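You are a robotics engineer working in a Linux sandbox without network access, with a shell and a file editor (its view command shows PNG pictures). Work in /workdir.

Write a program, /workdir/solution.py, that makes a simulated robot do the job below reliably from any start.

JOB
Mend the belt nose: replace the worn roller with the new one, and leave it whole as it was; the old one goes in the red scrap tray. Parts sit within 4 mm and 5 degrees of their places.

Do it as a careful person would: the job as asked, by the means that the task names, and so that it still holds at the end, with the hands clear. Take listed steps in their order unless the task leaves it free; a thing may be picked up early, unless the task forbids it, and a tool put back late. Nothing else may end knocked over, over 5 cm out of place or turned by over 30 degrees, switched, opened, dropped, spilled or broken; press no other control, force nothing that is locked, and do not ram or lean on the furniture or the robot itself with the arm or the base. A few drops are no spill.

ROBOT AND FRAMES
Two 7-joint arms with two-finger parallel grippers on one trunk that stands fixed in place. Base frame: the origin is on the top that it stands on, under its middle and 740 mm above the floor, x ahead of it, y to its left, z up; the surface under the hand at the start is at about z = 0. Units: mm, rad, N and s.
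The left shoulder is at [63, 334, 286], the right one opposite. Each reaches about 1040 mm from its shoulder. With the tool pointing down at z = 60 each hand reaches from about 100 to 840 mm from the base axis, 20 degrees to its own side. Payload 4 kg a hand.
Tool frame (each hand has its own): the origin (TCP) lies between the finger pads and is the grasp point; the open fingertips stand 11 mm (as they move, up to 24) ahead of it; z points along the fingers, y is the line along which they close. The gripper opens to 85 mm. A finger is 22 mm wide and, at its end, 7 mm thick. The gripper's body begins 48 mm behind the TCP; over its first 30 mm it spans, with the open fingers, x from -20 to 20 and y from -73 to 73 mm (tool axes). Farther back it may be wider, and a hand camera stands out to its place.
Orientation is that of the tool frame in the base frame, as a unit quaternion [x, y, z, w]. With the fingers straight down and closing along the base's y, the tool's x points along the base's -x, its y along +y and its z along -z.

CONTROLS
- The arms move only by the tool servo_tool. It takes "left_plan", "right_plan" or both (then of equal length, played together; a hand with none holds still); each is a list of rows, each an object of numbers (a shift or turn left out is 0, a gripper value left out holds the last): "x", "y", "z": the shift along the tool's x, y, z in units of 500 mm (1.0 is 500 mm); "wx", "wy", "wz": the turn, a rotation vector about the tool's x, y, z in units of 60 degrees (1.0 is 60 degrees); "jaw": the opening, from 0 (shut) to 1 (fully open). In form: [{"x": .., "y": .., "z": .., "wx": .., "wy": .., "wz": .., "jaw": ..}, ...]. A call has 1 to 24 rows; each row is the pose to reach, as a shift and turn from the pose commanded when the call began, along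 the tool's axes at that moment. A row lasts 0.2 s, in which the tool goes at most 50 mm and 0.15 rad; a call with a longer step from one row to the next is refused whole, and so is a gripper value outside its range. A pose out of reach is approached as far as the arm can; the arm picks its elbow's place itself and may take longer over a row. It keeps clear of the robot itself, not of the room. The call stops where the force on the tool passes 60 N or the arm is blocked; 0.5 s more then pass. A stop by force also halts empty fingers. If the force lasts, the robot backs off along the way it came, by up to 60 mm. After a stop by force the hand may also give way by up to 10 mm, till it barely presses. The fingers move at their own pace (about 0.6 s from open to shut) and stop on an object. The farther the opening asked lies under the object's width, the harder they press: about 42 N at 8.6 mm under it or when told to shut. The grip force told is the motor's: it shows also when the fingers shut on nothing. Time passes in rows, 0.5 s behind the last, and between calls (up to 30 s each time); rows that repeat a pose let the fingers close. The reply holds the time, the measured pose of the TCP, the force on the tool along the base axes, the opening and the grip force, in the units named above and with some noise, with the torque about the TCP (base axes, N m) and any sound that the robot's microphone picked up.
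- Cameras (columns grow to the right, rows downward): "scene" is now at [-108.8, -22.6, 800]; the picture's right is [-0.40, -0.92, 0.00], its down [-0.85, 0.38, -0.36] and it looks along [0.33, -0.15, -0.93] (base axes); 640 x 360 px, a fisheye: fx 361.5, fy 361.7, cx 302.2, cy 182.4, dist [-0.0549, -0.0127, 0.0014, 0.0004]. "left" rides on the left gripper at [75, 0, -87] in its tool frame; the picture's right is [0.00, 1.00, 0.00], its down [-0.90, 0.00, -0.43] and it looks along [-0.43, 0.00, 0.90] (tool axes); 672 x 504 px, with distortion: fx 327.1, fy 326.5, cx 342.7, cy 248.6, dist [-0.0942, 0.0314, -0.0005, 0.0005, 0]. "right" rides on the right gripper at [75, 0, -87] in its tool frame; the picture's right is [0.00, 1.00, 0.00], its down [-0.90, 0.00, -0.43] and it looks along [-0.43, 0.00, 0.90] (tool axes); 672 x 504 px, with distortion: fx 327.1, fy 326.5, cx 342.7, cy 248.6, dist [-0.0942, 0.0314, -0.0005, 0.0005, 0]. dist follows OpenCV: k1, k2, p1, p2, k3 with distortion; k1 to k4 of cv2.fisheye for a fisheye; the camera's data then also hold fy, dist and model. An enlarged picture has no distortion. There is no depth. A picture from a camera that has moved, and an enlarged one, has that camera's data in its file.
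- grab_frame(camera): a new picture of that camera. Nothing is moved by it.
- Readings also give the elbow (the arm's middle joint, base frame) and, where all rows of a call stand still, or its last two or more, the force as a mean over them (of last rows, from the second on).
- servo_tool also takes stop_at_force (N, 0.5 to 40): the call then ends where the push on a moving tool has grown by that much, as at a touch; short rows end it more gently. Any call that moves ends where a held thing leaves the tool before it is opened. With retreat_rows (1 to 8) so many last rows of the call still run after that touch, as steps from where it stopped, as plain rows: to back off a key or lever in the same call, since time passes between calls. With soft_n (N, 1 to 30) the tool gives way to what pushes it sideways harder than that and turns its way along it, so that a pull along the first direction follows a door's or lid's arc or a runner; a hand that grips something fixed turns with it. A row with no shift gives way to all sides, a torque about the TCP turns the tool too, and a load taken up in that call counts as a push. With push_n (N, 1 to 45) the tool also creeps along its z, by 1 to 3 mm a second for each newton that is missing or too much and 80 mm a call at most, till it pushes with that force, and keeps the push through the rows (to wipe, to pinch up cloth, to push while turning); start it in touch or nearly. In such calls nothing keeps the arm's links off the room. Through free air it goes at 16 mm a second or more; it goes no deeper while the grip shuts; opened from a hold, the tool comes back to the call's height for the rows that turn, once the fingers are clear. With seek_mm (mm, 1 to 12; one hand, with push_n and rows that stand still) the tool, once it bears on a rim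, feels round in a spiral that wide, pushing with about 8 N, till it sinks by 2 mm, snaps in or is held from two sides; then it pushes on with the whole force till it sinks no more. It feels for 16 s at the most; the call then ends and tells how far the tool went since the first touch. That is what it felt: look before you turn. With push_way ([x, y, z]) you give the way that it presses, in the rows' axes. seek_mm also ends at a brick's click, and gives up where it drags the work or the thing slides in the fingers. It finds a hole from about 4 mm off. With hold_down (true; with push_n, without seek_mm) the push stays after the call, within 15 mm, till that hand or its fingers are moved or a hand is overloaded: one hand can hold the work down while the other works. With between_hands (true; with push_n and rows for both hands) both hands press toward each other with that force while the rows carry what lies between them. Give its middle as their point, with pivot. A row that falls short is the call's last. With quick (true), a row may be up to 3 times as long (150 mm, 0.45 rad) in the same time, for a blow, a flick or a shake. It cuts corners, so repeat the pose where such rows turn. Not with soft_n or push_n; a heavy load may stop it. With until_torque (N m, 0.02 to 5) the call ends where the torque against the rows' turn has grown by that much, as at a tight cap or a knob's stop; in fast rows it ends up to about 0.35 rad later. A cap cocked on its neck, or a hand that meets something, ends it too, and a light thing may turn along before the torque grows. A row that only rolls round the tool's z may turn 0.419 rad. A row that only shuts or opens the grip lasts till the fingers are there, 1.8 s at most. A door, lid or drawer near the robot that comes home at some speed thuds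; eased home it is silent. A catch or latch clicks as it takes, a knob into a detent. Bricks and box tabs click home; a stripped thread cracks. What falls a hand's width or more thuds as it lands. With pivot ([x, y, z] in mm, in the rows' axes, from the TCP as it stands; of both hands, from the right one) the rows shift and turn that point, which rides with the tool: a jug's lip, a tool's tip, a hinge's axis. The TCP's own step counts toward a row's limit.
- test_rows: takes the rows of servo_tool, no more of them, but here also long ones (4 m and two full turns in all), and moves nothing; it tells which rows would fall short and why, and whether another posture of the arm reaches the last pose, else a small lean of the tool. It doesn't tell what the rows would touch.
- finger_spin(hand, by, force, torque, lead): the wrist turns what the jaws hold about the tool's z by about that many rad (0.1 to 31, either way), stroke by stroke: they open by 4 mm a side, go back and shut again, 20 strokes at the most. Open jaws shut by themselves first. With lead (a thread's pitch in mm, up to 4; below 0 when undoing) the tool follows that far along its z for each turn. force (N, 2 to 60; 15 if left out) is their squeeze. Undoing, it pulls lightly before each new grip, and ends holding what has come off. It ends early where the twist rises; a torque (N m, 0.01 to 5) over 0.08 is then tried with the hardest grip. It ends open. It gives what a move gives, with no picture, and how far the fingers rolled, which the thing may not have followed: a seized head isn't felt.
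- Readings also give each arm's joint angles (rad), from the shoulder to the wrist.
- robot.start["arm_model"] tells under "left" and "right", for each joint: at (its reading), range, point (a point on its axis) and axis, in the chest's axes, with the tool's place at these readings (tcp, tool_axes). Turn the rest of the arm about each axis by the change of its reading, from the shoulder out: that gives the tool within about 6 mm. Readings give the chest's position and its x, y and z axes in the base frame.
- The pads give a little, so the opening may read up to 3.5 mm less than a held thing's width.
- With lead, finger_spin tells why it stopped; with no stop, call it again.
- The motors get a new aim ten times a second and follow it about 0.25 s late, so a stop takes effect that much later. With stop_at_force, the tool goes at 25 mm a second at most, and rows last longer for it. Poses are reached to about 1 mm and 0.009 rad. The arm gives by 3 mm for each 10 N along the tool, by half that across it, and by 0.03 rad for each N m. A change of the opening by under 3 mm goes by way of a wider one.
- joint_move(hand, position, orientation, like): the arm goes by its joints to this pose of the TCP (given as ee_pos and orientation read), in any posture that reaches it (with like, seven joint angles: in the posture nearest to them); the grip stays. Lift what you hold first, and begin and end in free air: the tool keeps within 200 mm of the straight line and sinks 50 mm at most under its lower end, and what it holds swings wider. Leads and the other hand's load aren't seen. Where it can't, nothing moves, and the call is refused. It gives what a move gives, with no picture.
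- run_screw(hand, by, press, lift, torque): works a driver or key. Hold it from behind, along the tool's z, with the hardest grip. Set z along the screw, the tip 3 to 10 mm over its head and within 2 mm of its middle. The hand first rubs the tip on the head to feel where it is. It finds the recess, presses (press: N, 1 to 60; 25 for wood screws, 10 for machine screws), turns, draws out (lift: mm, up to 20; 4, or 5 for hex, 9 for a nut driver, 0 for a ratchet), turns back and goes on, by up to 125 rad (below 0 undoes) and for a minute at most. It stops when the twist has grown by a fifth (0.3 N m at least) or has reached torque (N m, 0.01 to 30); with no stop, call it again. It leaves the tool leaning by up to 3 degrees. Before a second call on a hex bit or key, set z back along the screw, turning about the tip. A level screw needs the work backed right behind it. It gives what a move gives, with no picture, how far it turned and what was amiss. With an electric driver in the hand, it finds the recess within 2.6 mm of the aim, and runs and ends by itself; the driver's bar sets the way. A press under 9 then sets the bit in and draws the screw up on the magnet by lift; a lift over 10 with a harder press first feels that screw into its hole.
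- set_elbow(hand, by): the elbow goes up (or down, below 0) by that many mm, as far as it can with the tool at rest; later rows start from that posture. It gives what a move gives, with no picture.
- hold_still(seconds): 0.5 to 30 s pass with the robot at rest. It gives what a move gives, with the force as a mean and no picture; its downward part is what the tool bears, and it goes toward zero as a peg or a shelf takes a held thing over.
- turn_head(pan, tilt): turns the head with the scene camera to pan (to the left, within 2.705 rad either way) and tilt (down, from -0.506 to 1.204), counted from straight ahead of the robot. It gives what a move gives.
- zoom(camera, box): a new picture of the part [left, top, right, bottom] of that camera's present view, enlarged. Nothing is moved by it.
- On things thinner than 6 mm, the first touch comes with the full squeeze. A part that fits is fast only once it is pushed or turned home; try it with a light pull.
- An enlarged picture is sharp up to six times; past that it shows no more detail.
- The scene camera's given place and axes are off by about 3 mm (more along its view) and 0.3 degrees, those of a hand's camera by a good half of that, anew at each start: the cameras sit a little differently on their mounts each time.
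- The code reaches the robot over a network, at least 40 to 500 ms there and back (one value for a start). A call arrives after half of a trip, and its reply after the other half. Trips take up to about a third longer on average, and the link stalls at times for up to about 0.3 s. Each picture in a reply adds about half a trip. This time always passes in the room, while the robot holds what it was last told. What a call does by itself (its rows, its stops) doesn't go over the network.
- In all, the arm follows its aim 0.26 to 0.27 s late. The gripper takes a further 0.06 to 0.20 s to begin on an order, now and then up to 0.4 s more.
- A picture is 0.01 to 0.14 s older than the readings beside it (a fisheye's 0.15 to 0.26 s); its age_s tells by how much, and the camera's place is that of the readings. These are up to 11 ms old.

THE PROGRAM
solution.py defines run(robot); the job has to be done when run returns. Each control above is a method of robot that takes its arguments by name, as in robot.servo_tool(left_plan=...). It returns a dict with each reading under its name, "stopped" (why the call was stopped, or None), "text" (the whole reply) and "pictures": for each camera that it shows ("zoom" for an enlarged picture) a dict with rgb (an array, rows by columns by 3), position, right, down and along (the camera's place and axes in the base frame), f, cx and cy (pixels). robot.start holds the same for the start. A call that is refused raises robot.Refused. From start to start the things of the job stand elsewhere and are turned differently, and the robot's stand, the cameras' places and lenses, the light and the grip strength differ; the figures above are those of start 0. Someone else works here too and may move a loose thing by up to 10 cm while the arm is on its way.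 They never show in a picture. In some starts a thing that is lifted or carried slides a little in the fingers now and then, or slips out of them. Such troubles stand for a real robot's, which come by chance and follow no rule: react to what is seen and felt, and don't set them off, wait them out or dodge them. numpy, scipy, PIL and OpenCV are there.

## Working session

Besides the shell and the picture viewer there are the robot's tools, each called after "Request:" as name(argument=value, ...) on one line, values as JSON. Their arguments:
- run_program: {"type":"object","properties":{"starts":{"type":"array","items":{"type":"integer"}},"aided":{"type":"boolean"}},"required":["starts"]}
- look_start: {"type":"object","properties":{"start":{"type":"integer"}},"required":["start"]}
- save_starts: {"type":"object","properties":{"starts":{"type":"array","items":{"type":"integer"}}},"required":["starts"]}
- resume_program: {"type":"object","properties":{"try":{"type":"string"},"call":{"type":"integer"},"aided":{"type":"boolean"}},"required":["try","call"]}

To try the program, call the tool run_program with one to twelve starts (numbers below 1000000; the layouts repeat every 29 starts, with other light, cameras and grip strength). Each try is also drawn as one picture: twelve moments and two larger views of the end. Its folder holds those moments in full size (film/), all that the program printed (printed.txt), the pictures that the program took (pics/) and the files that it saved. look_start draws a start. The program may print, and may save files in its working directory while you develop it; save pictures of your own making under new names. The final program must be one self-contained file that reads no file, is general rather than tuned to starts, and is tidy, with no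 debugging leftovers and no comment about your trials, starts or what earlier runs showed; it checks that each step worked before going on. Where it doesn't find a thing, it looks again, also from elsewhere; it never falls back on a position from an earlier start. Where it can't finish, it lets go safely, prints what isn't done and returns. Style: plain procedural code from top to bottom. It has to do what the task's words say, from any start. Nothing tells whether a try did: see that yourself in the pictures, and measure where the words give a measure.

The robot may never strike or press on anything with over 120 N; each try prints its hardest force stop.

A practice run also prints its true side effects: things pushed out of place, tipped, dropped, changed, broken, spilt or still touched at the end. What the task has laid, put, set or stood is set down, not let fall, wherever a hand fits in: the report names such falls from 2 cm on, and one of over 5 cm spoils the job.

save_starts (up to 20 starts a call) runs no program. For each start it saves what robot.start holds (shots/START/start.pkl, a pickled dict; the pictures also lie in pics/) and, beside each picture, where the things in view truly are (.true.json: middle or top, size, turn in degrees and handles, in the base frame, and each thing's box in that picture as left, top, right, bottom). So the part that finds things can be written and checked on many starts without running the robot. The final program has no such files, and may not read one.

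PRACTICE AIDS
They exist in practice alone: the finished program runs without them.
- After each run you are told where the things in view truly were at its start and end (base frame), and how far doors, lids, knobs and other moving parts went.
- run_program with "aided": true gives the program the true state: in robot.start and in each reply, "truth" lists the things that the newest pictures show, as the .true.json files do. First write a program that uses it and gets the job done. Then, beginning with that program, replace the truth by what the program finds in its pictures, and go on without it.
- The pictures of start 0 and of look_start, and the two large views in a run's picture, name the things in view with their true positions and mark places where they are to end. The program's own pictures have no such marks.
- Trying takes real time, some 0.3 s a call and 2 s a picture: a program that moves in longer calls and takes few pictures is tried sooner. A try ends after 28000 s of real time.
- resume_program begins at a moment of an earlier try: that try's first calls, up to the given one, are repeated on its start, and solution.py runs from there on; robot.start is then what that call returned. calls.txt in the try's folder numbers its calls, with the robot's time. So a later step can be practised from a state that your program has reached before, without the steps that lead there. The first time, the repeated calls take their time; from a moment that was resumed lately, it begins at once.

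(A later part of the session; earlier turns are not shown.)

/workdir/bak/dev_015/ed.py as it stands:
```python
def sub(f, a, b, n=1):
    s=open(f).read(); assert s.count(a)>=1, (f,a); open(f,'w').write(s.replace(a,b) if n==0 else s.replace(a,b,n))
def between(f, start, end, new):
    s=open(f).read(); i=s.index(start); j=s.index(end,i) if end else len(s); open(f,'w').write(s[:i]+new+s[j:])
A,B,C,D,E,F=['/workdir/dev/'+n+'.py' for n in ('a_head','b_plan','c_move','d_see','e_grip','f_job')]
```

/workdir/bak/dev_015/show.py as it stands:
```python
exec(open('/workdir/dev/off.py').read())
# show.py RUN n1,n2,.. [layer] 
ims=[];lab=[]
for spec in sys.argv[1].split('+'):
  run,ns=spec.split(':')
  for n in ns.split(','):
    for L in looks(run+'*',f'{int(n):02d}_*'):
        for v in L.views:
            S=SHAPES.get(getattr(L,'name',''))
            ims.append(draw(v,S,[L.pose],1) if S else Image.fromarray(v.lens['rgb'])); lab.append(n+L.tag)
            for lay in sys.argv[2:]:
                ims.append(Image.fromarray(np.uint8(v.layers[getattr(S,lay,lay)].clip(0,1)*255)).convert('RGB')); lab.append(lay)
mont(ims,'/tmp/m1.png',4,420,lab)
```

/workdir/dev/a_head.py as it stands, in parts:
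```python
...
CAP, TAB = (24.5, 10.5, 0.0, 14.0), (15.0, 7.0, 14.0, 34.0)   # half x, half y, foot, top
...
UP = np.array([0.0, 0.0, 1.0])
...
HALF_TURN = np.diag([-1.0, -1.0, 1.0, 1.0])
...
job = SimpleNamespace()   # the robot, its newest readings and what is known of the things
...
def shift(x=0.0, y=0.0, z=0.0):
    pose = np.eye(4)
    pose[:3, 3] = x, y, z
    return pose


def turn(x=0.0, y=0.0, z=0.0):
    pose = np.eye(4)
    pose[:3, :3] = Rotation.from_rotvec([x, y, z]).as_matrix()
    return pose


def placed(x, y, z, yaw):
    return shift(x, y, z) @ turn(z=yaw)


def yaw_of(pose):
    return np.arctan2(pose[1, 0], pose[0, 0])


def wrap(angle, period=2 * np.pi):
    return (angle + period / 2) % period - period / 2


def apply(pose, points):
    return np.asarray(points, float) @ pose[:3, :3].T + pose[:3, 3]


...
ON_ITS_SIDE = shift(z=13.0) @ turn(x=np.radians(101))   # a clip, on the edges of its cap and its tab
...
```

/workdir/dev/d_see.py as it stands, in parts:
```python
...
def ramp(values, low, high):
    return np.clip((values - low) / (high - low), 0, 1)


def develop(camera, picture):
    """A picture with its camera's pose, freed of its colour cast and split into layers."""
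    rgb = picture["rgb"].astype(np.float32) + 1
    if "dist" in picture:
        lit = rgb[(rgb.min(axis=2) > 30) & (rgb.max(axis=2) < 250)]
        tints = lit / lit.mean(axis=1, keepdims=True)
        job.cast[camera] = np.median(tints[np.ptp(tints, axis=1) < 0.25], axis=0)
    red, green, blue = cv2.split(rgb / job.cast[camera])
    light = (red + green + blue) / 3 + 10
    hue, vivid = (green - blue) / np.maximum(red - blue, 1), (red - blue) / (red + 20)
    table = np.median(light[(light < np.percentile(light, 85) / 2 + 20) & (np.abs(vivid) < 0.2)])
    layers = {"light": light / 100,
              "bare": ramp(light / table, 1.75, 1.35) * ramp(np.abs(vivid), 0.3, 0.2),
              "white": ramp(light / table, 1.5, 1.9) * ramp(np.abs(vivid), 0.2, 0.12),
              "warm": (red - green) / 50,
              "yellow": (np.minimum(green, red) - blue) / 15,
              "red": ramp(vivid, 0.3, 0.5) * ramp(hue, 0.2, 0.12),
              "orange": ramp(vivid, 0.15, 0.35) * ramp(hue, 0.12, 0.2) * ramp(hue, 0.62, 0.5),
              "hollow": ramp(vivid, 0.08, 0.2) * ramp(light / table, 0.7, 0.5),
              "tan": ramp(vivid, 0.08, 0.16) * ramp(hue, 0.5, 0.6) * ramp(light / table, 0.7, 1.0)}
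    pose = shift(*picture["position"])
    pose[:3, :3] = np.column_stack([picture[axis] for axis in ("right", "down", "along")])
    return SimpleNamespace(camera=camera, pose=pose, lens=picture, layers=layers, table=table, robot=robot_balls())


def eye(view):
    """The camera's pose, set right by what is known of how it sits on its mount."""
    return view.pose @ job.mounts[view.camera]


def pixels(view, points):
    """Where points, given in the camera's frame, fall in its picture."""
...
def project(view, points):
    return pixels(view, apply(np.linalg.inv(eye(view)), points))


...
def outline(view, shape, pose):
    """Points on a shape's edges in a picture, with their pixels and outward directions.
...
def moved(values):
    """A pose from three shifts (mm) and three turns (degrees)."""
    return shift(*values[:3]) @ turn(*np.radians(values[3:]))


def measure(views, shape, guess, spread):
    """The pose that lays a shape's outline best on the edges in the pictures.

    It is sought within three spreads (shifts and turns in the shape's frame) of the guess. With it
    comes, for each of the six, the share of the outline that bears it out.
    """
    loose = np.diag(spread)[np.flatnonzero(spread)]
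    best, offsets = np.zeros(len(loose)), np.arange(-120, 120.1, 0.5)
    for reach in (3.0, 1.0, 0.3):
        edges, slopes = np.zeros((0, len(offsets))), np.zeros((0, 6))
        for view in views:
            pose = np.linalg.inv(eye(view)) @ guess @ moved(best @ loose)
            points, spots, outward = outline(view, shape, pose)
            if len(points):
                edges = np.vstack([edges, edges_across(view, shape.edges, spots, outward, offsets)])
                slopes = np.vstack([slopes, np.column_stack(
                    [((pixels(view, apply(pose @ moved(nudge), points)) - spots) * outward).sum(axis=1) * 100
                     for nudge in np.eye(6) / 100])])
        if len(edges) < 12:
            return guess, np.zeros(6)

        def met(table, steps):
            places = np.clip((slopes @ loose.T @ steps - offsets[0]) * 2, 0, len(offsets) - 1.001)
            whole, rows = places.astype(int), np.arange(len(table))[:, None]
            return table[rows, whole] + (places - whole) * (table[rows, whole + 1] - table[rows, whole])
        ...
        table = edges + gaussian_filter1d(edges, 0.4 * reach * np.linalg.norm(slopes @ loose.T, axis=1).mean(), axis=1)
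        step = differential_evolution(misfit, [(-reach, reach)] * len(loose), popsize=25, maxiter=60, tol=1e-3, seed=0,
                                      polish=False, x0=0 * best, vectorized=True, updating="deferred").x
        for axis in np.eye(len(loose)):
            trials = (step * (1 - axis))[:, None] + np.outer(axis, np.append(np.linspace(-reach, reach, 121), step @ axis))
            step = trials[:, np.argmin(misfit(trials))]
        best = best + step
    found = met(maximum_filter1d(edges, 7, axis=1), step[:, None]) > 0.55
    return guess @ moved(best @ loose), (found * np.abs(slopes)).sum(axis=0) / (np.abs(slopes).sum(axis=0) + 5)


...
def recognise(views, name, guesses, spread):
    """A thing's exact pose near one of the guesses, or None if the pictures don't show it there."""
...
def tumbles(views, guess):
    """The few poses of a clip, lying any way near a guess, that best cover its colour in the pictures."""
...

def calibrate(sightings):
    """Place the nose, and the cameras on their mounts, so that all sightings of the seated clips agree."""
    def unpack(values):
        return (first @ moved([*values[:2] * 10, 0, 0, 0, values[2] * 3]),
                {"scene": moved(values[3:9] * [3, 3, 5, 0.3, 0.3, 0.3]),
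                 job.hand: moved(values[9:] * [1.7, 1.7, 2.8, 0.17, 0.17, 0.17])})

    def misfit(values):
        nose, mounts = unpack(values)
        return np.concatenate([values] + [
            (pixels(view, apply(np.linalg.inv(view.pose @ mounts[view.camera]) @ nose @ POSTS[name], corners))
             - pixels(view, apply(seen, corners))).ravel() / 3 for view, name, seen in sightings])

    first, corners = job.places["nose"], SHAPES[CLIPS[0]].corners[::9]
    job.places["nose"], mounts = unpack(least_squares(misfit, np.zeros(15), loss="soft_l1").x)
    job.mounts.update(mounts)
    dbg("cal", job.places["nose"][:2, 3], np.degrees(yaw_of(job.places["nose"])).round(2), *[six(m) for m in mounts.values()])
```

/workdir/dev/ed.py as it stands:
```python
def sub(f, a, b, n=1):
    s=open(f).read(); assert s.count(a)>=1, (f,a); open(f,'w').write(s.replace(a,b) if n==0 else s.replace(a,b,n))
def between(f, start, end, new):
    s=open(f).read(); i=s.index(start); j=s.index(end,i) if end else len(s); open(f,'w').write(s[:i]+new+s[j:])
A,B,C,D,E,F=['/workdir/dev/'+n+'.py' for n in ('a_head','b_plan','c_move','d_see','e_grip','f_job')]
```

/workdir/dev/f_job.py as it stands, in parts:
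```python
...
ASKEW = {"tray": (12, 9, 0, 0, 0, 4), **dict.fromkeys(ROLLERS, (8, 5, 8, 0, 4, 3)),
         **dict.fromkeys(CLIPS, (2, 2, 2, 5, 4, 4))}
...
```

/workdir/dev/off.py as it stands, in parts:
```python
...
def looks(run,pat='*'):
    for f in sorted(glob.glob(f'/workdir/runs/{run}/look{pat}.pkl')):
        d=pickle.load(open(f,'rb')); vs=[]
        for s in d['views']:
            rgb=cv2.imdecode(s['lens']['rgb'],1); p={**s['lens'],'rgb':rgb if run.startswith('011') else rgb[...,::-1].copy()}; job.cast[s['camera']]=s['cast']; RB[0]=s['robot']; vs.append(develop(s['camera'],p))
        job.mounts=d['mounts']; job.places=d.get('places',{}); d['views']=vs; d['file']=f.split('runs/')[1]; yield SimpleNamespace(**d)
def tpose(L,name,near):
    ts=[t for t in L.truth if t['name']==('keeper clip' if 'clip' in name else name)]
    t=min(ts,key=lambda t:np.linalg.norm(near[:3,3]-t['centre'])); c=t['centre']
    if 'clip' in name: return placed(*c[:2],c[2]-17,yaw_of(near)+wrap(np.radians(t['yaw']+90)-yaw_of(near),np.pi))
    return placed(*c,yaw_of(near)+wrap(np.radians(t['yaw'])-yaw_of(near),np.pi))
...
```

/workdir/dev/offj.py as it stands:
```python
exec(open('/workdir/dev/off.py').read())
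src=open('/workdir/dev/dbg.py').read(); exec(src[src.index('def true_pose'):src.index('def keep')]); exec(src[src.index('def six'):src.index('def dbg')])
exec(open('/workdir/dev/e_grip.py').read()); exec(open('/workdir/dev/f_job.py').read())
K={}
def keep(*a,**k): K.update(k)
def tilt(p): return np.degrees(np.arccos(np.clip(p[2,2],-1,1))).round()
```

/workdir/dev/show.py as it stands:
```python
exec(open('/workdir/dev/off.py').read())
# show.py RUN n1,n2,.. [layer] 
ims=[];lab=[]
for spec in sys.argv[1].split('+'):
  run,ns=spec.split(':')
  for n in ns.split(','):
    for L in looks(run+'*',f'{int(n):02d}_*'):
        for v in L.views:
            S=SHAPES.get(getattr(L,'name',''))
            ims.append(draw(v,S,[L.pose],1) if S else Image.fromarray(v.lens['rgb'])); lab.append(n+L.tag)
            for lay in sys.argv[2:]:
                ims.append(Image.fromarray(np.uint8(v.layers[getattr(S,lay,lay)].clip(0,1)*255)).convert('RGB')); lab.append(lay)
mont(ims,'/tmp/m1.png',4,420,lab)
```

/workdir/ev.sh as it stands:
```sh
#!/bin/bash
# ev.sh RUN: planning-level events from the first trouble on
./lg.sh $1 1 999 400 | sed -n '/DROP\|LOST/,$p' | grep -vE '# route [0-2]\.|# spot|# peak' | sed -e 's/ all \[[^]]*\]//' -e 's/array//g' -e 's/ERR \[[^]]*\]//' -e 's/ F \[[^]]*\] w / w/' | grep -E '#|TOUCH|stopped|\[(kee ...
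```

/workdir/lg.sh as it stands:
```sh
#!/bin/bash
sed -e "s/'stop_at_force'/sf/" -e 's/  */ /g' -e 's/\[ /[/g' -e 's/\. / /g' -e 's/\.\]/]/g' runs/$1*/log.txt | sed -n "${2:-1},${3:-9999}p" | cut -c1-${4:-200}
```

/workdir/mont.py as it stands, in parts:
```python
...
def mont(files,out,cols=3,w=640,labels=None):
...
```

```bash
cd /workdir; ./ev.sh 017_start150 1 24 170; ./ev.sh 017_start155 1 30 170; python3 dev/show.py '017_start150:10,11,12,13'
```

```text
 # DROP far clip 1 8 [298.3 -400.2 74.7]
t=60.4 [336 -369.1 104.3] e=1.2/0.006 w19.8 0.1 [keep [352 -418 10] 133.0 102]
 # LOST far clip
 # tumbles [([353.5, -418.6, 14 ]), ([353.4, -417.8, 16.1])] 2 [204.8 203.4 201.2 199.5 197.9 197.8] [103.7 99.8 107.9 112 96.1 116.2]
 # 10 fit far clip sr d [-0.6 5.6 0.7 8.8 1.3 16 ] sup [87 71 75] fill 1.0  
 # grip far clip DETOUR 49.0 61 at [-0 -14.4 0.6] dir [0 9 4] lean 21.0 16.04
 # 11 fit far clip sr d [0.7 -0 0.6 -7.3 2.5 -1.9] sup [30 19 26] fill 0.87  
 # tumbles [([353.4, -419.2, 14 ]), ([353.5, -418.7, 16.2])] 2 [206.4 204.6 203.9 202.6 201.7 201.7] [98.2 93 104.7 101.5 89.9 108.4]
 # 12 fit far clip sr d [1.2 -1.6 0.3 -2.4 -0.2 -5.1] sup [79 85 90] fill 1.0  
 # grip far clip DETOUR 49.0 61 at [-0 -15.4 3.7] dir [0 10 2] lean 6.0 16.0
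 # 13 fit far clip sr d [0.9 -1.2 0.5 -7.7 2.4 -0.5] sup [72 45 44] fill 0.87  
 # tumbles [([353.3, -419.2, 14 ]), ([353.4, -418.7, 16.3])] 2 [207 205.1 203.6 202.9 202.8 200.9] [99.3 93.5 106.8 96.4 102.4 89.7]
 # 14 fit far clip sr d [0.9 -4.3 -0 -5.1 0.4 -3.3] sup [81 84 90] fill 1.0  
 # grip far clip DETOUR 49.0 61 at [-0 -15.4 3.7] dir [0 10 2] lean 8.0 16.0
 # 15 fit far clip sr d [0.8 1.2 -1 -2.6 2.2 -1.8] sup [56 32 28] fill 0.81  
 # tumbles [([353.5, -419.2, 14 ]), ([353.6, -418.7, 16.1])] 2 [206.5 206.3 203.2 202.8 202.3 201.4] [100.7 92 106.1 88.2 95.2 84.2]
 # 16 fit far clip sr d [0.9 -4.1 0.6 -5.6 -0.2 -4.3] sup [79 83 90] fill 1.0  
 # grip far clip DETOUR 49.0 61 at [-0 -15.4 3.7] dir [0 10 2] lean 7.0 16.0
 # 17 fit far clip sr d [0.5 -1.1 0.5 -8.5 2.4 -0.9] sup [75 50 49] fill 0.84  
 # tumbles [([353.5, -419.1, 14 ]), ([353.5, -418.7, 16.3])] 2 [207.1 205 204.9 202.8 202.6 201 ] [99.3 93.5 105.2 88.3 96.4 103.2]
 # 18 fit far clip sr d [0.9 -4.4 0 -4.7 0.4 -3.7] sup [80 84 89] fill 1.0  
 # grip far clip DETOUR 49.0 61 at [-0 -15.4 3.7] dir [0 10 2] lean 7.0 16.0
 # 19 fit far clip sr d [1.2 1.4 -0.8 -2.2 -1.8 2.6] sup [59 32 28] fill 0.78  
 # tumbles [([353.3, -419.3, 14 ]), ([353.4, -418.8, 16.3])] 2 [206.1 205.5 204.2 203.5 203.2 201.1] [102.2 93.5 97.5 106.8 97.1 89.7]
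 # DROP near clip 5 18 [111.5 -170.5 68.1]
t=107.9 [136.7 -161.9 104.8] e=0.3/0.004 w19.6 0.0 [keep [174 -75 10] -151.0 102]
 # LOST near clip
 # tumbles [([174.8, -76.1, 14 ]), ([177 , -75.4, 7.6])] 2 [202.9 202.8 201.6 198.4 198.4 198.1] [98.8 89.8 94.1 122.4 88.3 104 ]
 # 13 fit near clip sr d [-0.1 -5.4 -0.1 -4.4 1.2 0.1] sup [55 83 86] fill 1.0  
 # grip near clip DETOUR 30.0 42 at [0 28.3 28.3] dir [-0 -10 -0] lean 6.0 27.78
 # 14 fit near clip sr d [-2.3 2.4 -1.5 -3.2 0.3 0 ] sup [57 68 57] fill 0.89  
 # tumbles [([175.3, -74.9, 14 ]), ([175.8, -75.2, 11.3])] 2 [199.6 198.3 198 197.9 195.7 194.6] [112.8 102.6 86.5 91.7 97.7 116.3]
 # 15 fit near clip sr d [1.4 -6.9 0.7 -20.5 -1.5 0.8] sup [84 80 87] fill 1.0  
 # grip near clip DETOUR 30.0 42 at [0 28.3 28.3] dir [-0 -10 -0] lean 5.0 24.15
 # 16 fit near clip sr d [-1.4 -1.8 0 2.2 -1.1 4.6] sup [50 91 94] fill 0.8  
 # grip near clip DETOUR 30.0 42 at [0 28.3 28.3] dir [-0 -10 -0] lean 7.0 19.85
t=156.1 [159.9 -80.9 41.9] e=5.7/0.004 w41.5 0.1 {sf: 5} TOUCH 
 # grip near clip DETOUR 30.0 42 at [0 28.3 28.3] dir [-0 -10 -0] lean 7.0 27.85
 # 17 fit near clip sr d [0.6 0.8 0.6 -0.2 -1 0.2] sup [67 91 89] fill 1.0  
 # grip near clip DETOUR 30.0 42 at [0 28.3 28.3] dir [-0 -10 -0] lean 7.0 26.71
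t=173.6 [160 -80.8 42.3] e=5.1/0.002 w41.6 0.2 {sf: 5} TOUCH 
 # grip near clip DETOUR 30.0 42 at [0 28.3 28.3] dir [-0 -10 -0] lean 7.0 34.71
 # 18 fit near clip sr d [-0.4 0.2 -0.5 0.3 2.3 -2.7] sup [70 94 95] fill 0.89  
 # grip near clip DETOUR 30.0 42 at [0 28.3 28.3] dir [-0 -10 -0] lean 7.0 36.75
t=190.4 [162 -81.6 41.8] e=4.6/0.009 w41.6 0.3 {sf: 5} TOUCH 
 # grip near clip DETOUR 30.0 42 at [0 23.3 28.3] dir [-0 -10 -0] lean 7.0 44.4
 # 19 fit near clip sr d [0.1 -0.1 -0.1 0.1 -1.5 2 ] sup [72 91 90] fill 0.84  
 # grip near clip DETOUR 30.0 42 at [0 28.3 28.3] dir [-0 -10 -0] lean 7.0 42.11
t=212.8 [161.1 -80.8 38.1] e=0.0/0.000 w0.3 32.0 {'jaw': 0} [keep [187 -84 10] -147.0 102]
t=214.8 [161 -81 38.1] e=0.0/0.000 w41.8 0.1 {'jaw': 42} [keep [192 -92 10] -146.0 102]
 # grip near clip DETOUR 30.0 42 at [0 23.3 28.3] dir [-0 -10 -0] lean 7.0 49.76
 # 20 fit near clip sr d [3.5 -0.1 -4.3 -4.9 1.8 3.5] sup [16 39 35] fill 0.5  
 # tumbles [([193 , -91.6, 14 ]), ([192.6, -91.3, 15.5])] 2 [194.4 193.3 190.8 188.6 187.7 187.4] [93.8 100 108.2 111.5 98.1 104.3]
 # 21 fit near clip sr d [1.5 -2.5 -0.3 0.1 1.3 0.4] sup [71 76 81] fill 1.0  
```

View /tmp/m1.png

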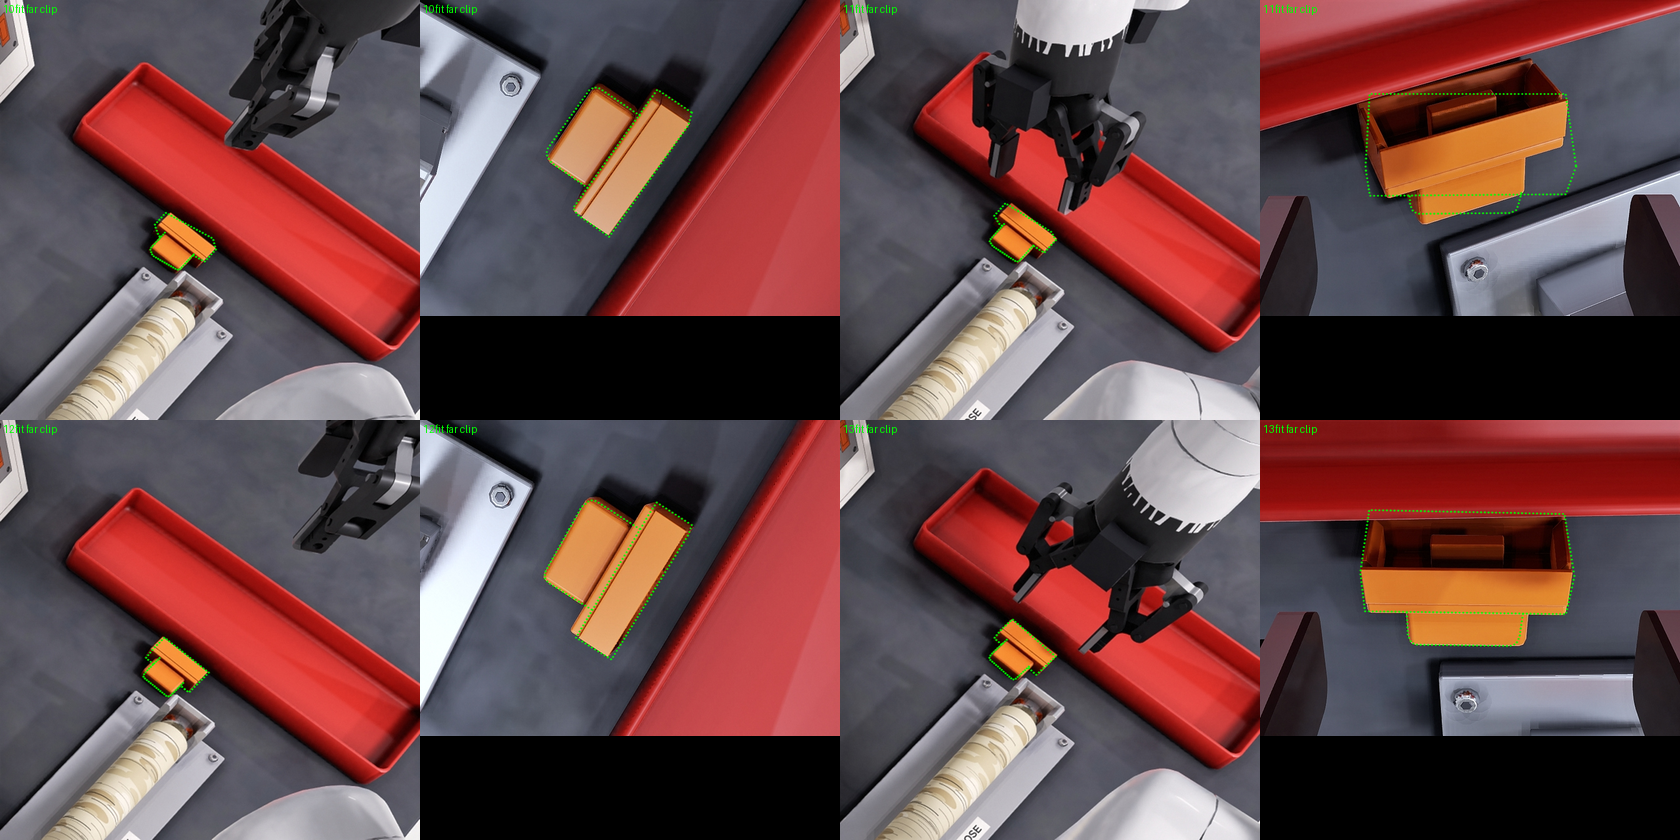

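```bash
cd /workdir; cat > /tmp/h1.py <<'E'
exec(open('/workdir/dev/offj.py').read())
ims=[];lab=[]
for run,n in (('017_start150','13'),('017_start150','11'),('017_start147','11'),('017_start148','14')):
  for L in looks(run,n+'_*'):
    v=L.views[-1]
    r,g,b=cv2.split((v.lens['rgb'].astype(np.float32)+1)/job.cast[v.camera])
    hue=(g-b)/np.maximum(r-b,1)
    ims+= [Image.fromarray(v.lens['rgb']),Image.fromarray(np.uint8((hue*2.5+.25).clip(0,1)*255)).convert('RGB'),Image.fromarray(np.uint8((v.layers['warm']/3).clip(0,1)*255)).convert('RGB'),Image.fromarray(np.uint8((v.layers['warm']*ramp(hue,.06,.14)/3).clip(0,1)*255)).convert('RGB')]; lab+=[run,'hue','warm','new']
    m=(v.layers['red']>.9)&(r>120); print(run,np.percentile(hue[m],[1,10,50,90,99])*100 if m.any() else '')
mont(ims,'/tmp/m1.png',4,400,lab)
for run in sorted(glob.glob('/workdir/runs/01[57]*')):
  for L in looks(run.split('/')[-1],'03_*'):
    for v in L.views:
      r,g,b=cv2.split((v.lens['rgb'].astype(np.float32)+1)/job.cast[v.camera]); hue=(g-b)/np.maximum(r-b,1)
      m=(v.layers['red']>.5); o=v.layers['orange']>.9
      if m.sum()>2000: print(run[-12:],v.camera,np.percentile(hue[m],[10,50,90])*100, np.percentile(hue[o],[10,50,90])*100 if o.sum()>200 else '',end=' | ')
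  print()
E
python3 /tmp/h1.py
```

```text
017_start150 [1.  1.9 3.  4.5 6.3]
017_start150 [1.  1.9 3.4 5.4 7.5]
017_start147 [2.4 3.5 4.7 6.1 7. ]
017_start148 
015_start116 scene [0.  2.2 4.1] [24.6 31.  39.4] | 015_start116 right [2.1 4.9 6.2] [28.9 31.5 34.5] | 
015_start117 scene [1.5 4.  5.1] [26.9 33.1 47. ] | 015_start117 right [2.5 4.7 5.9] [23.2 28.7 31.7] | 
015_start118 scene [1.7 3.7 4.9] [25.1 31.7 46.5] | 015_start118 right [3.  5.1 6.2]  | 
015_start119 scene [1.5 4.3 5.9] [26.8 32.5 45.6] | 015_start119 right [3.4 5.5 6.6]  | 
015_start120 scene [2.  4.2 5.5] [29.4 34.  49. ] | 015_start120 right [2.4 4.3 5.5] [28.  34.  46.1] | 
015_start121 scene [1.9 3.9 5.2] [28.2 32.9 47.8] | 015_start121 right [1.9 3.9 5.1] [23.6 30.2 46.9] | 
015_start122 scene [1.9 4.8 6.1] [27.7 33.9 47.3] | 015_start122 right [2.4 4.7 5.9] [23.6 30.4 43.6] | 
015_start123 scene [1.3 3.7 5.2] [27.6 33.  46.4] | 015_start123 right [3.1 4.7 5.5] [25.3 29.5 35.6] | 
015_start124 scene [1.7 4.  5.2] [25.9 32.5 42.8] | 015_start124 right [3.3 4.9 6. ] [28.6 30.6 32.7] | 
015_start125 scene [1.6 3.9 5.2] [26.2 32.  45.4] | 015_start125 right [2.4 4.4 5.6] [24.9 30.5 43.4] | 
015_start126 scene [1.  4.  5.4] [26.6 32.5 45.1] | 015_start126 right [2.8 4.7 5.8] [26.2 33.2 44.9] | 
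015_start127 scene [1.9 4.5 5.8] [25.9 31.3 47.1] | 015_start127 left [3.4 5.1 6.1] [26.  31.3 46.9] | 
017_start145 scene [1.9 4.9 6.1] [27.3 32.7 46.1] | 017_start145 right [2.6 5.2 6.2] [27.7 35.6 44.4] | 
017_start146 scene [2.3 4.3 5.3] [28.6 34.1 47.3] | 017_start146 right [2.7 5.1 6.2] [26.8 33.8 47.4] | 
017_start147 scene [1.1 3.8 5. ] [24.7 30.4 41.7] | 017_start147 right [2.4 4.4 5.8] [26.2 28.8 31.4] | 
017_start148 scene [2.1 4.2 5.5] [28.3 33.9 47.1] | 017_start148 right [3.4 5.3 6.7] [27.5 34.1 49.1] | 
017_start149 scene [1.7 3.6 4.9] [28.5 33.4 48.3] | 017_start149 right [2.7 4.9 6.1] [27.1 34.6 46.5] | 
017_start150 scene [1.5 3.5 4.6] [28.4 32.8 47.1] | 017_start150 right [1.8 3.9 5.1] [26.4 29.9 37.9] | 
017_start151 scene [1.9 4.1 5.3] [28.9 33.2 47.8] | 017_start151 right [2.1 4.  5.5] [24.3 29.9 44.6] | 
017_start155 scene [1.9 4.1 5.5] [26.  33.  44.3] | 017_start155 right [2.1 4.  5.4] [24.1 29.1 41.4] | 
017_start156 scene [1.1 3.  4.5] [25.8 32.2 43.9] | 017_start156 left [2.1 3.7 4.8] [23.6 27.8 48.5] | 
017_start157 scene [1.5 3.3 4.5] [26.4 32.4 45.4] | 017_start157 right [2.3 4.  5.1] [24.1 29.4 42. ] | 
017_start158 scene [1.3 4.4 5.7] [27.1 32.5 48. ] | 017_start158 right [2.5 4.4 5.4] [25.  30.4 42.8] | 
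017_start159 scene [1.3 3.2 4.5] [26.6 31.7 41.1] | 017_start159 right [2.  3.8 5. ] [24.7 28.5 37.9] | 
```

View /tmp/m1.png

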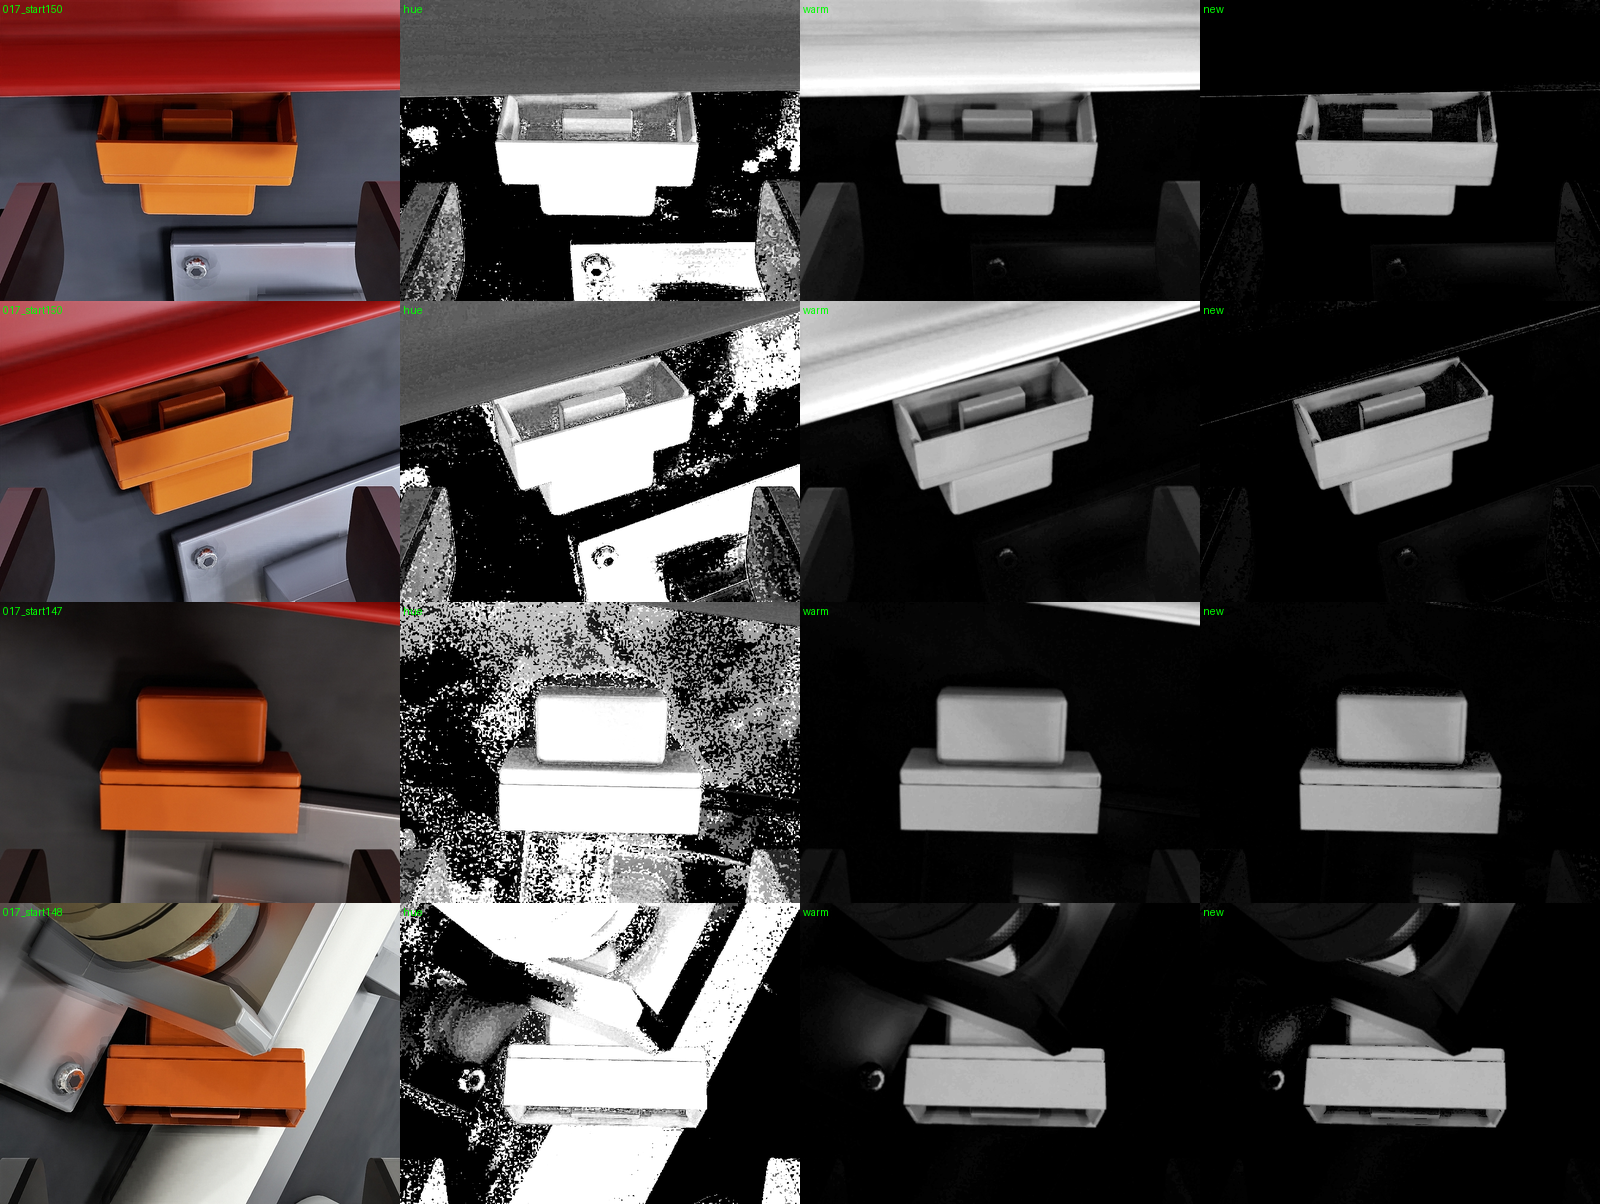

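```bash
cd /workdir; mkdir -p bak/dev_017 && cp dev/[a-f]_*.py bak/dev_017/; python3 - <<'E'
exec(open('dev/ed.py').read())
sub(D,'"warm": (red - green) / 50,','"warm": (red - green) / 50 * ramp(hue, 0.06, 0.13),')
sub(D,'''def measure(views, shape, guess, spread):''','''def nudged(pose, values):
    """A pose shifted and turned along its own heading, level with the table."""
    level = placed(*pose[:3, 3], yaw_of(pose))
    return level @ moved(values) @ np.linalg.inv(level) @ pose


def measure(views, shape, guess, spread):''')
sub(D,"(shifts and turns in the shape's frame) of the guess","(three shifts and three turns) of the guess")
sub(D,'''            pose = np.linalg.inv(eye(view)) @ guess @ moved(best @ loose)
            points, spots, outward = outline(view, shape, pose)
''','''            seen, pose = np.linalg.inv(eye(view)), nudged(guess, best @ loose)
            points, spots, outward = outline(view, shape, seen @ pose)
''')
sub(D,"[((pixels(view, apply(pose @ moved(nudge), points)) - spots)","[((project(view, apply(nudged(pose, nudge), points)) - spots)")
sub(D,"    return guess @ moved(best @ loose), (found","    return nudged(guess, best @ loose), (found")
sub(D,'''def calibrate(sightings):''','''def settled(pose):
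    """The nearest pose in which a clip stands or lies squarely."""
    rest = max((shift(), ON_ITS_SIDE, ON_ITS_SIDE @ HALF_TURN), key=lambda rest: rest[2, :3] @ pose[2, :3])
    rest = turn(z=yaw_of(pose) - yaw_of(rest)) @ rest
    x, y, z = apply(pose, CAP[3] * UP) - apply(rest, CAP[3] * UP)
    return shift(x, y, max(z, 0)) @ rest


def calibrate(sightings):''')
E
cat > /tmp/t9.py <<'E'
exec(open('/workdir/dev/offj.py').read())
from multiprocessing import Pool
def E(L,name,p):
    ts=[t for t in L.truth if t['name']=='keeper clip']; c=apply(p,[0,0,17]); t=min(ts,key=lambda t:np.linalg.norm(c-t['centre']))
    return np.r_[c-t['centre'],wrap(np.degrees(yaw_of(p))-t['yaw']-90,180),tilt(p)-t['tilt']],t['tilt']
def one(run):
  out=[]
  for L in looks(run,'*clip'):
    if L.held: continue
    e0,tt=E(L,L.name,L.pose)
    if tt<20 or np.linalg.norm(e0[:3])>15: continue
    s=f'{L.file[3:19]} tilt {tt} old {e0} {(L.support[:3]*100).astype(int)}'
    gs=L.guesses
    if len(gs)>1: gs=tumbles(L.views,gs[0])
    for g,sp in (([settled(x) for x in gs],(3,3,2,0,0,6)),(gs,ASKEW[L.name])):
        r=recognise(L.views,L.name,g,sp); s+=f' | {E(L,L.name,K["pose"])[0]} {(K["support"][:3]*100).astype(int)}{"" if r is not None else "X"}'
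    out.append(re.sub(r'\s+',' ',s).replace('. ',' '))
  return out
import re
runs=[r.split('/')[-1] for r in sorted(glob.glob('/workdir/runs/01[57]*'))]
for o in Pool(8).imap(one,runs):
    for l in o: print(l)
E
nproc; time python3 /tmp/t9.py
```

```text
2
_start117/look10 tilt 102 old [ -4.3 -1.9 3.3 -19.2 -102 ] [32 32 33] | [ 0.8 0.1 -0.2 0.1 -1 ] [84 57 55]X | [ 1 0.1 0.3 -0 4 ] [87 69 66]
_start117/look11 tilt 102 old [ 3.7 2 5.8 8.4 -102 ] [33 25 28] | [ 0.8 0.3 0.4 -0.1 -1 ] [70 56 53]X | [ 0.7 2.1 4.6 -2.7 4 ] [62 64 64]
_start117/look12 tilt 102 old [ -6.5 6.4 3.5 -0.2 -102 ] [26 73 47] | [ 0.5 0 1 -0.2 -1 ] [46 54 47]X | [ 0.5 -0.3 1.5 -0.1 4 ] [51 83 65]
_start117/look16 tilt 102 old [ 2.7 11.3 5.5 -23.6 -102 ] [24 17 17] | [ 15.3 -7.5 0.6 -88.9 -1 ] [39 16 24]X | [ 14.1 1.9 -7.8 -66.2 -7 ] [43 30 41]X
_start117/look17 tilt 102 old [ 0.2 5.2 11.5 14.1 -102 ] [37 31 32] | [ 2.6 2.5 6 59.9 -102 ] [19 24 18]X | [ 21 -6.2 -20.1 -71.4 4 ] [36 34 34]X
_start117/look22 tilt 102 old [ 1 5.4 12.6 -4.1 -102 ] [41 31 32] | [ 8.4 -5.8 0.2 21.9 -1 ] [53 36 34]X | [ 8.8 -6.2 0.4 24.5 1 ] [46 45 43]X
_start117/look24 tilt 102 old [ 4.8 -0.8 3 -0.3 -102 ] [31 70 59] | [ -5.9 9.7 26 -0.3 -102 ] [38 65 54]X | [ -5.5 6.8 26 -0.2 -90 ] [44 68 58]X
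_start117/look27 tilt 102 old [ -0.8 3 8.9 6.1 -102 ] [26 25 29] | [ 0.7 -1.7 0.3 -0.6 -1 ] [61 82 76] | [ 0.1 -2 2.8 1.8 14 ] [80 87 79]
_start147/look10 tilt 111 old [ 1.2 -1 -0 6.2 4 ] [78 72 78] | [ 0.3 -0.5 2.9 5.9 -10 ] [68 56 53]X | [ 1.2 -1.1 -0.2 6.1 4 ] [75 76 68]
_start147/look11 tilt 111 old [-2 1.4 -2 3.4 14 ] [53 59 92] | [ 0.3 -0.5 -1.4 8 -10 ] [52 50 57]X | [ 0.8 -1.7 -0.1 4.6 -4 ] [69 62 68]
_start147/look12 tilt 111 old [ 0.6 -0.8 0.8 6.2 4 ] [79 71 77] | [ -0.3 -0.9 0.3 5.7 -10 ] [60 56 53]X | [ 0.6 -0.8 0.9 6.2 4 ] [79 76 70]
_start147/look13 tilt 111 old [ 0.9 -0.9 0.4 6.5 5 ] [48 70 78] | [ 1.6 -2.1 0.8 7.9 -10 ] [62 49 59]X | [-2 1.4 -1.9 3.7 15 ] [53 84 85]
_start147/look14 tilt 111 old [ 1.1 -1.1 0.3 6.2 4 ] [79 71 77] | [ 0.2 -0.6 2.8 6 -10 ] [64 57 53]X | [ 1 -1.2 0.3 6.2 4 ] [79 76 69]
_start147/look15 tilt 111 old [-2.1 1.7 -2.4 4.7 15 ] [50 53 92] | [ 0.4 -0.1 -1.5 7.9 -10 ] [52 50 58]X | [-2.5 1.9 -2.9 6.2 14 ] [48 81 82]X
_start147/look16 tilt 111 old [ 0.7 -1.2 0.5 6.2 4 ] [79 71 77] | [ -0.3 -1.1 0.8 5.6 -10 ] [62 58 54]X | [ 0.7 -1.2 0.6 6.2 4 ] [78 75 68]
_start147/look17 tilt 111 old [ 0.9 -0.7 0.3 6.5 6 ] [51 72 78] | [ 1.7 -2.1 0.9 8 -10 ] [61 49 59]X | [-2.2 1.7 -1.9 3.6 17 ] [62 81 82]
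_start147/look19 tilt 102 old [-0.1 -0.7 -0.3 0.4 -1 ] [48 76 69] | [-0 -0.8 -0.1 0.2 -1 ] [48 67 76]X | [-0.3 -0.6 -0.6 1.4 -1 ] [49 76 77]X
_start147/look20 tilt 102 old [ 0.6 -0.8 0.3 1 4 ] [89 75 76] | [ 0.4 -0.4 1.3 0.5 -1 ] [78 62 63] | [ 0.7 -0.8 0.4 1.1 4 ] [89 76 75]
_start148/look13 tilt 117 old [ 0.7 -0.4 -1.6 -35.8 2 ] [77 89 77] | [ -0.7 2 2.7 -45.8 -16 ] [11 25 18]X | [ 0.8 -0.4 -2.2 -35.8 2 ] [80 81 82]
_start148/look14 tilt 117 old [ -1 0.4 -1.7 -36.9 3 ] [63 63 70] | [ -1.9 1.7 1.7 -40.7 -16 ] [17 15 16]X | [ 0 -0.1 -0.7 -37 1 ] [60 48 59]X
_start148/look15 tilt 117 old [ 0.4 -0.3 -1.5 -35.9 2 ] [87 91 89] | [ -2.4 -1.8 1.8 -26.6 -16 ] [21 27 21]X | [ 0.3 -0.3 -1.5 -35.8 2 ] [87 90 87]
_start148/look16 tilt 117 old [ -0.8 0.2 -1.9 -36.8 3 ] [62 63 70] | [ -3.1 1.9 1 -40.7 -16 ] [15 12 14]X | [ -0.8 0.2 -1.9 -36.9 3 ] [68 67 68]
_start148/look17 tilt 117 old [ -0.8 0.2 -1.7 -37.1 3 ] [54 58 62] | [ 0 0 -4.4 -40.1 -16 ] [10 15 13]X | [ -1 0.3 -1.8 -36.9 3 ] [60 60 59]X
_start148/look18 tilt 117 old [ 0.8 -0.7 -2.2 -35.6 2 ] [75 87 73] | [ 0.5 -0 -6.9 -35.9 -16 ] [16 22 14]X | [ 1 -0.7 -2.8 -35.7 2 ] [80 82 83]
_start148/look19 tilt 117 old [ -0.9 0.3 -1.9 -36.8 3 ] [64 65 73] | [ -2.5 2 1 -39.8 -16 ] [19 15 16]X | [ -0.9 0.3 -1.8 -36.8 3 ] [70 70 70]
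_start148/look20 tilt 117 old [ 0.6 -0.4 -1.5 -35.8 2 ] [89 87 87] | [ -2.5 -2.4 -0.1 -26 -16 ] [17 28 17]X | [ 0.6 -0.4 -1.6 -35.6 2 ] [87 87 88]
_start149/look13 tilt 102 old [ 1.2 -1.4 -0.5 4.1 0 ] [86 89 86] | [ 0.6 -0.7 -0.2 0.1 -1 ] [49 86 74]X | [ 1.5 -1.5 -1.1 3.8 0 ] [85 85 85]
_start149/look14 tilt 102 old [ 0.8 -0.9 -0 0.9 2 ] [79 71 76] | [ 0.3 -0.7 -0.9 0 -1 ] [72 64 58]X | [ 0.8 -0.8 -0.1 0.4 2 ] [77 75 71]
_start149/look17 tilt 102 old [-0.1 0.3 -0.3 -1.7 2 ] [75 71 76] | [-0.3 -0.2 -1.1 -0.3 -1 ] [69 59 55]X | [-0.1 0.3 -0.3 -1.7 2 ] [74 74 70]
_start150/look10 tilt 102 old [-1.1 1.9 6.4 -6.1 10 ] [87 71 75] | [-1.1 0.8 2.5 0.5 -1 ] [63 70 69] | [ 0.1 1.3 2.2 -0.9 11 ] [67 74 75]
_start150/look11 tilt 102 old [-0.3 1.9 3.9 -7.5 18 ] [30 19 26] | [ 0 0.1 1 0.9 -1 ] [68 55 47]X | [ 0.1 1.3 4 -6.2 17 ] [31 24 23]X
_start150/look12 tilt 102 old [-0.6 -0.8 0.8 0.8 -6 ] [79 85 90] | [-0.3 -0.5 0.6 0.4 -1 ] [54 61 62] | [-0.4 -0.5 2 0.4 -6 ] [78 90 84]
_start150/look13 tilt 102 old [ 0.5 0.5 -0.3 -1.4 1 ] [72 45 44] | [ 0.1 0.8 -1 -2.3 -1 ] [78 33 36]X | [ -0.7 0.5 1.7 1.9 -11 ] [64 54 47]X
_start150/look14 tilt 102 old [-0.7 -0.6 1.4 0.5 -8 ] [81 84 90] | [-1.8 1.1 3.7 0.3 -1 ] [72 58 66]X | [-0.7 -0.5 1.5 0.5 -8 ] [81 89 81]
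_start150/look15 tilt 102 old [ 1.1 -0.4 -0.4 -1.5 -5 ] [56 32 28] | [-1.2 0.9 2.1 2.1 -1 ] [54 47 36]X | [ -1 1.1 2.7 0.8 -11 ] [54 51 43]X
_start150/look16 tilt 102 old [-0.5 -0.7 1.1 0.8 -7 ] [79 83 90] | [-0.2 -0.5 0.6 0.4 -1 ] [54 61 62] | [-0.6 -0.6 1.2 0.6 -8 ] [79 90 83]
_start150/look17 tilt 102 old [ 0.3 0.3 -0.3 -1.5 2 ] [75 50 49] | [-1.1 0.5 1.9 2.1 -1 ] [53 46 35]X | [ -1.6 0.6 1.8 3.1 -14 ] [62 57 51]X
_start150/look18 tilt 102 old [-0.5 -0.6 1.2 0.6 -7 ] [80 84 89] | [-1.6 1.2 3.9 0.4 -1 ] [77 60 70] | [-0.5 -0.5 1.4 0.4 -8 ] [79 91 83]
_start150/look19 tilt 102 old [ 0.6 -0.8 -0.8 2.1 -5 ] [59 32 28] | [-0.9 0.8 1.9 2.2 -1 ] [56 47 36]X | [ 1 0.2 0.2 -0.5 1 ] [49 41 46]X
_start150/look20 tilt 102 old [-0.8 -0.7 1.2 0.4 -8 ] [73 80 93] | [-1.8 0.9 3.8 0.4 -1 ] [72 58 66]X | [-0.8 -0.7 1.2 0.6 -8 ] [73 92 83]
_start150/look21 tilt 102 old [ 1.2 -0.6 -0.8 -0.7 -5 ] [56 38 33] | [ 0.1 0.5 -1.2 -2.2 -1 ] [77 28 33]X | [ -0.8 0.8 2.8 1 -19 ] [61 52 47]X
_start150/look22 tilt 102 old [-0.6 -0.7 1.2 0.5 -8 ] [74 82 90] | [-1.7 1 3.6 0.4 -1 ] [71 57 65]X | [-0.4 -0.8 1.6 0.4 -6 ] [75 90 82]
_start150/look23 tilt 102 old [ 0.4 0.5 -0.3 -1.5 1 ] [72 42 41] | [-1.1 0.8 2.2 2.2 -1 ] [54 47 36]X | [ -1 1.1 2.6 0.7 -11 ] [59 51 44]X
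_start150/look24 tilt 102 old [-0.5 -0.4 1 0.7 -7 ] [80 84 88] | [-0.2 -0.2 0.8 0.4 -1 ] [59 62 65] | [-0.4 -0.2 2 0.4 -7 ] [80 92 81]
_start155/look13 tilt 102 old [ 2.4 -2.1 -7.2 0.5 -8 ] [55 83 86] | [-0.2 -1.8 -0.8 -0.1 -1 ] [69 81 83] | [ 1.5 -1.9 -4.6 3.6 -3 ] [66 80 81]
_start155/look14 tilt 102 old [ 2.4 0.4 -3.7 0.7 -11 ] [57 68 57] | [-0.2 -0.3 -1 0.3 -1 ] [38 79 74]X | [-0.3 -0.6 -0.7 1.4 -7 ] [52 91 87]
_start155/look15 tilt 102 old [ 0.2 -1.6 1.4 0.1 -10 ] [84 80 87] | [ 0.4 -1.6 0.4 0.3 -1 ] [84 63 77] | [ 0.6 -2 -0.7 0.1 -10 ] [84 86 83]
_start155/look16 tilt 102 old [-0.6 -0.1 -1 -1.3 -7 ] [50 91 94] | [-0.2 -0.5 -1 0.1 -1 ] [50 80 79] | [-0.6 -0.8 -0.4 0.7 -7 ] [55 90 89]
_start155/look17 tilt 102 old [-1 -0.6 -0.1 -1.3 -8 ] [67 91 89] | [-0.3 -0.4 -1.1 0.5 -1 ] [52 82 80] | [-1 -0.5 -0.2 -1.3 -8 ] [67 90 91]
_start155/look18 tilt 102 old [-0.5 -0.6 0 1.2 -7 ] [70 94 95] | [ 0.1 -0.2 -0.9 0.7 -1 ] [54 82 80] | [-0.5 -0.3 -0.2 -1 -8 ] [70 93 91]
_start155/look19 tilt 102 old [-0.5 -0.3 -0.1 -1.4 -7 ] [72 91 90] | [ 0.2 -0 -1.1 -0.1 -1 ] [52 82 80] | [-0.5 -0.6 0 1 -8 ] [68 89 91]
_start155/look21 tilt 102 old [-0 -1.6 2 -0.2 -8 ] [71 76 81] | [-3.1 -1.1 9.2 -0.5 -1 ] [56 74 68] | [-0.2 -1.5 3.3 -1.5 -8 ] [63 80 71]
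_start155/look22 tilt 102 old [ 0.2 -0.7 -0.3 -1.9 -1 ] [75 78 51] | [ 0.2 -0.7 -0.3 -1.8 -1 ] [73 53 73]X | [ 0.2 -0.8 -0.3 -1.8 -1 ] [75 55 74]X
_start155/look23 tilt 102 old [ 0.6 -1.3 1.7 0.1 -4 ] [81 87 91] | [ 0.4 -1.5 1.4 0.2 -1 ] [85 64 79] | [ 0.8 -1.5 0.6 0.2 -4 ] [82 89 84]
_start156/look13 tilt 102 old [-0.6 0.7 -2.2 0.1 5 ] [67 73 74] | [ 0 -0.1 -0.2 -0 -1 ] [72 53 63]X | [-0.6 0.8 -2.2 0 5 ] [66 74 62]
_start156/look14 tilt 102 old [ 1 -0.3 0.5 -0.2 3 ] [84 96 98] | [ 1.1 -0.5 -0.3 -0 -1 ] [80 67 58]X | [ 1 -0.3 0.4 -0.2 3 ] [80 97 94]
_start156/look15 tilt 102 old [ -0.7 0.4 2.5 -0.5 -19 ] [64 76 88] | [-0.6 1 0.5 -0.7 -1 ] [67 59 66]X | [-0.1 0.3 -0.1 -0.5 5 ] [76 96 85]
_start157/look10 tilt 32 old [ 0.7 -1 0.4 -0 -1 ] [78 86 95] | [ -4.2 4.1 1.6 0.1 -32 ] [38 34 26]X | [ 0.7 -1.1 0.3 -0 -1 ] [80 90 85]
_start157/look11 tilt 32 old [ 0.7 -1.4 0.3 -0.4 -1 ] [90 75 91] | [ -2.9 2.4 4.5 0.2 -32 ] [25 39 35]X | [ 0.7 -1.4 -1.2 0.5 4 ] [65 85 81]
_start158/look13 tilt 102 old [-0.2 0.2 0.5 0.6 2 ] [74 78 93] | [ 0.2 -0.1 0.4 -0.2 -1 ] [67 61 63] | [-0.2 0.1 1.2 0.6 2 ] [75 88 86]
_start158/look14 tilt 102 old [ 0.6 -0.2 0.2 1.2 1 ] [76 73 75] | [ 0.1 0 -0.3 -0.2 -1 ] [72 62 58]X | [ 0.7 -0.2 0.2 1.1 1 ] [75 73 71]
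_start158/look17 tilt 102 old [ 0.7 0.1 1.1 -0.8 1 ] [47 72 78] | [ 0.5 -0 1.1 -0.3 -1 ] [50 68 61] | [ 0.8 0.1 1.1 -0.7 1 ] [49 77 72]X
_start158/look18 tilt 102 old [-0.6 0.7 0.1 -1.3 0 ] [64 64 68] | [-0.5 0.9 -0.8 -0.2 -1 ] [51 66 55]X | [-0.3 0.9 -0.9 -0.4 0 ] [47 66 53]X
real	2m26.757s
user	4m16.970s
sys	0m13.909s
```

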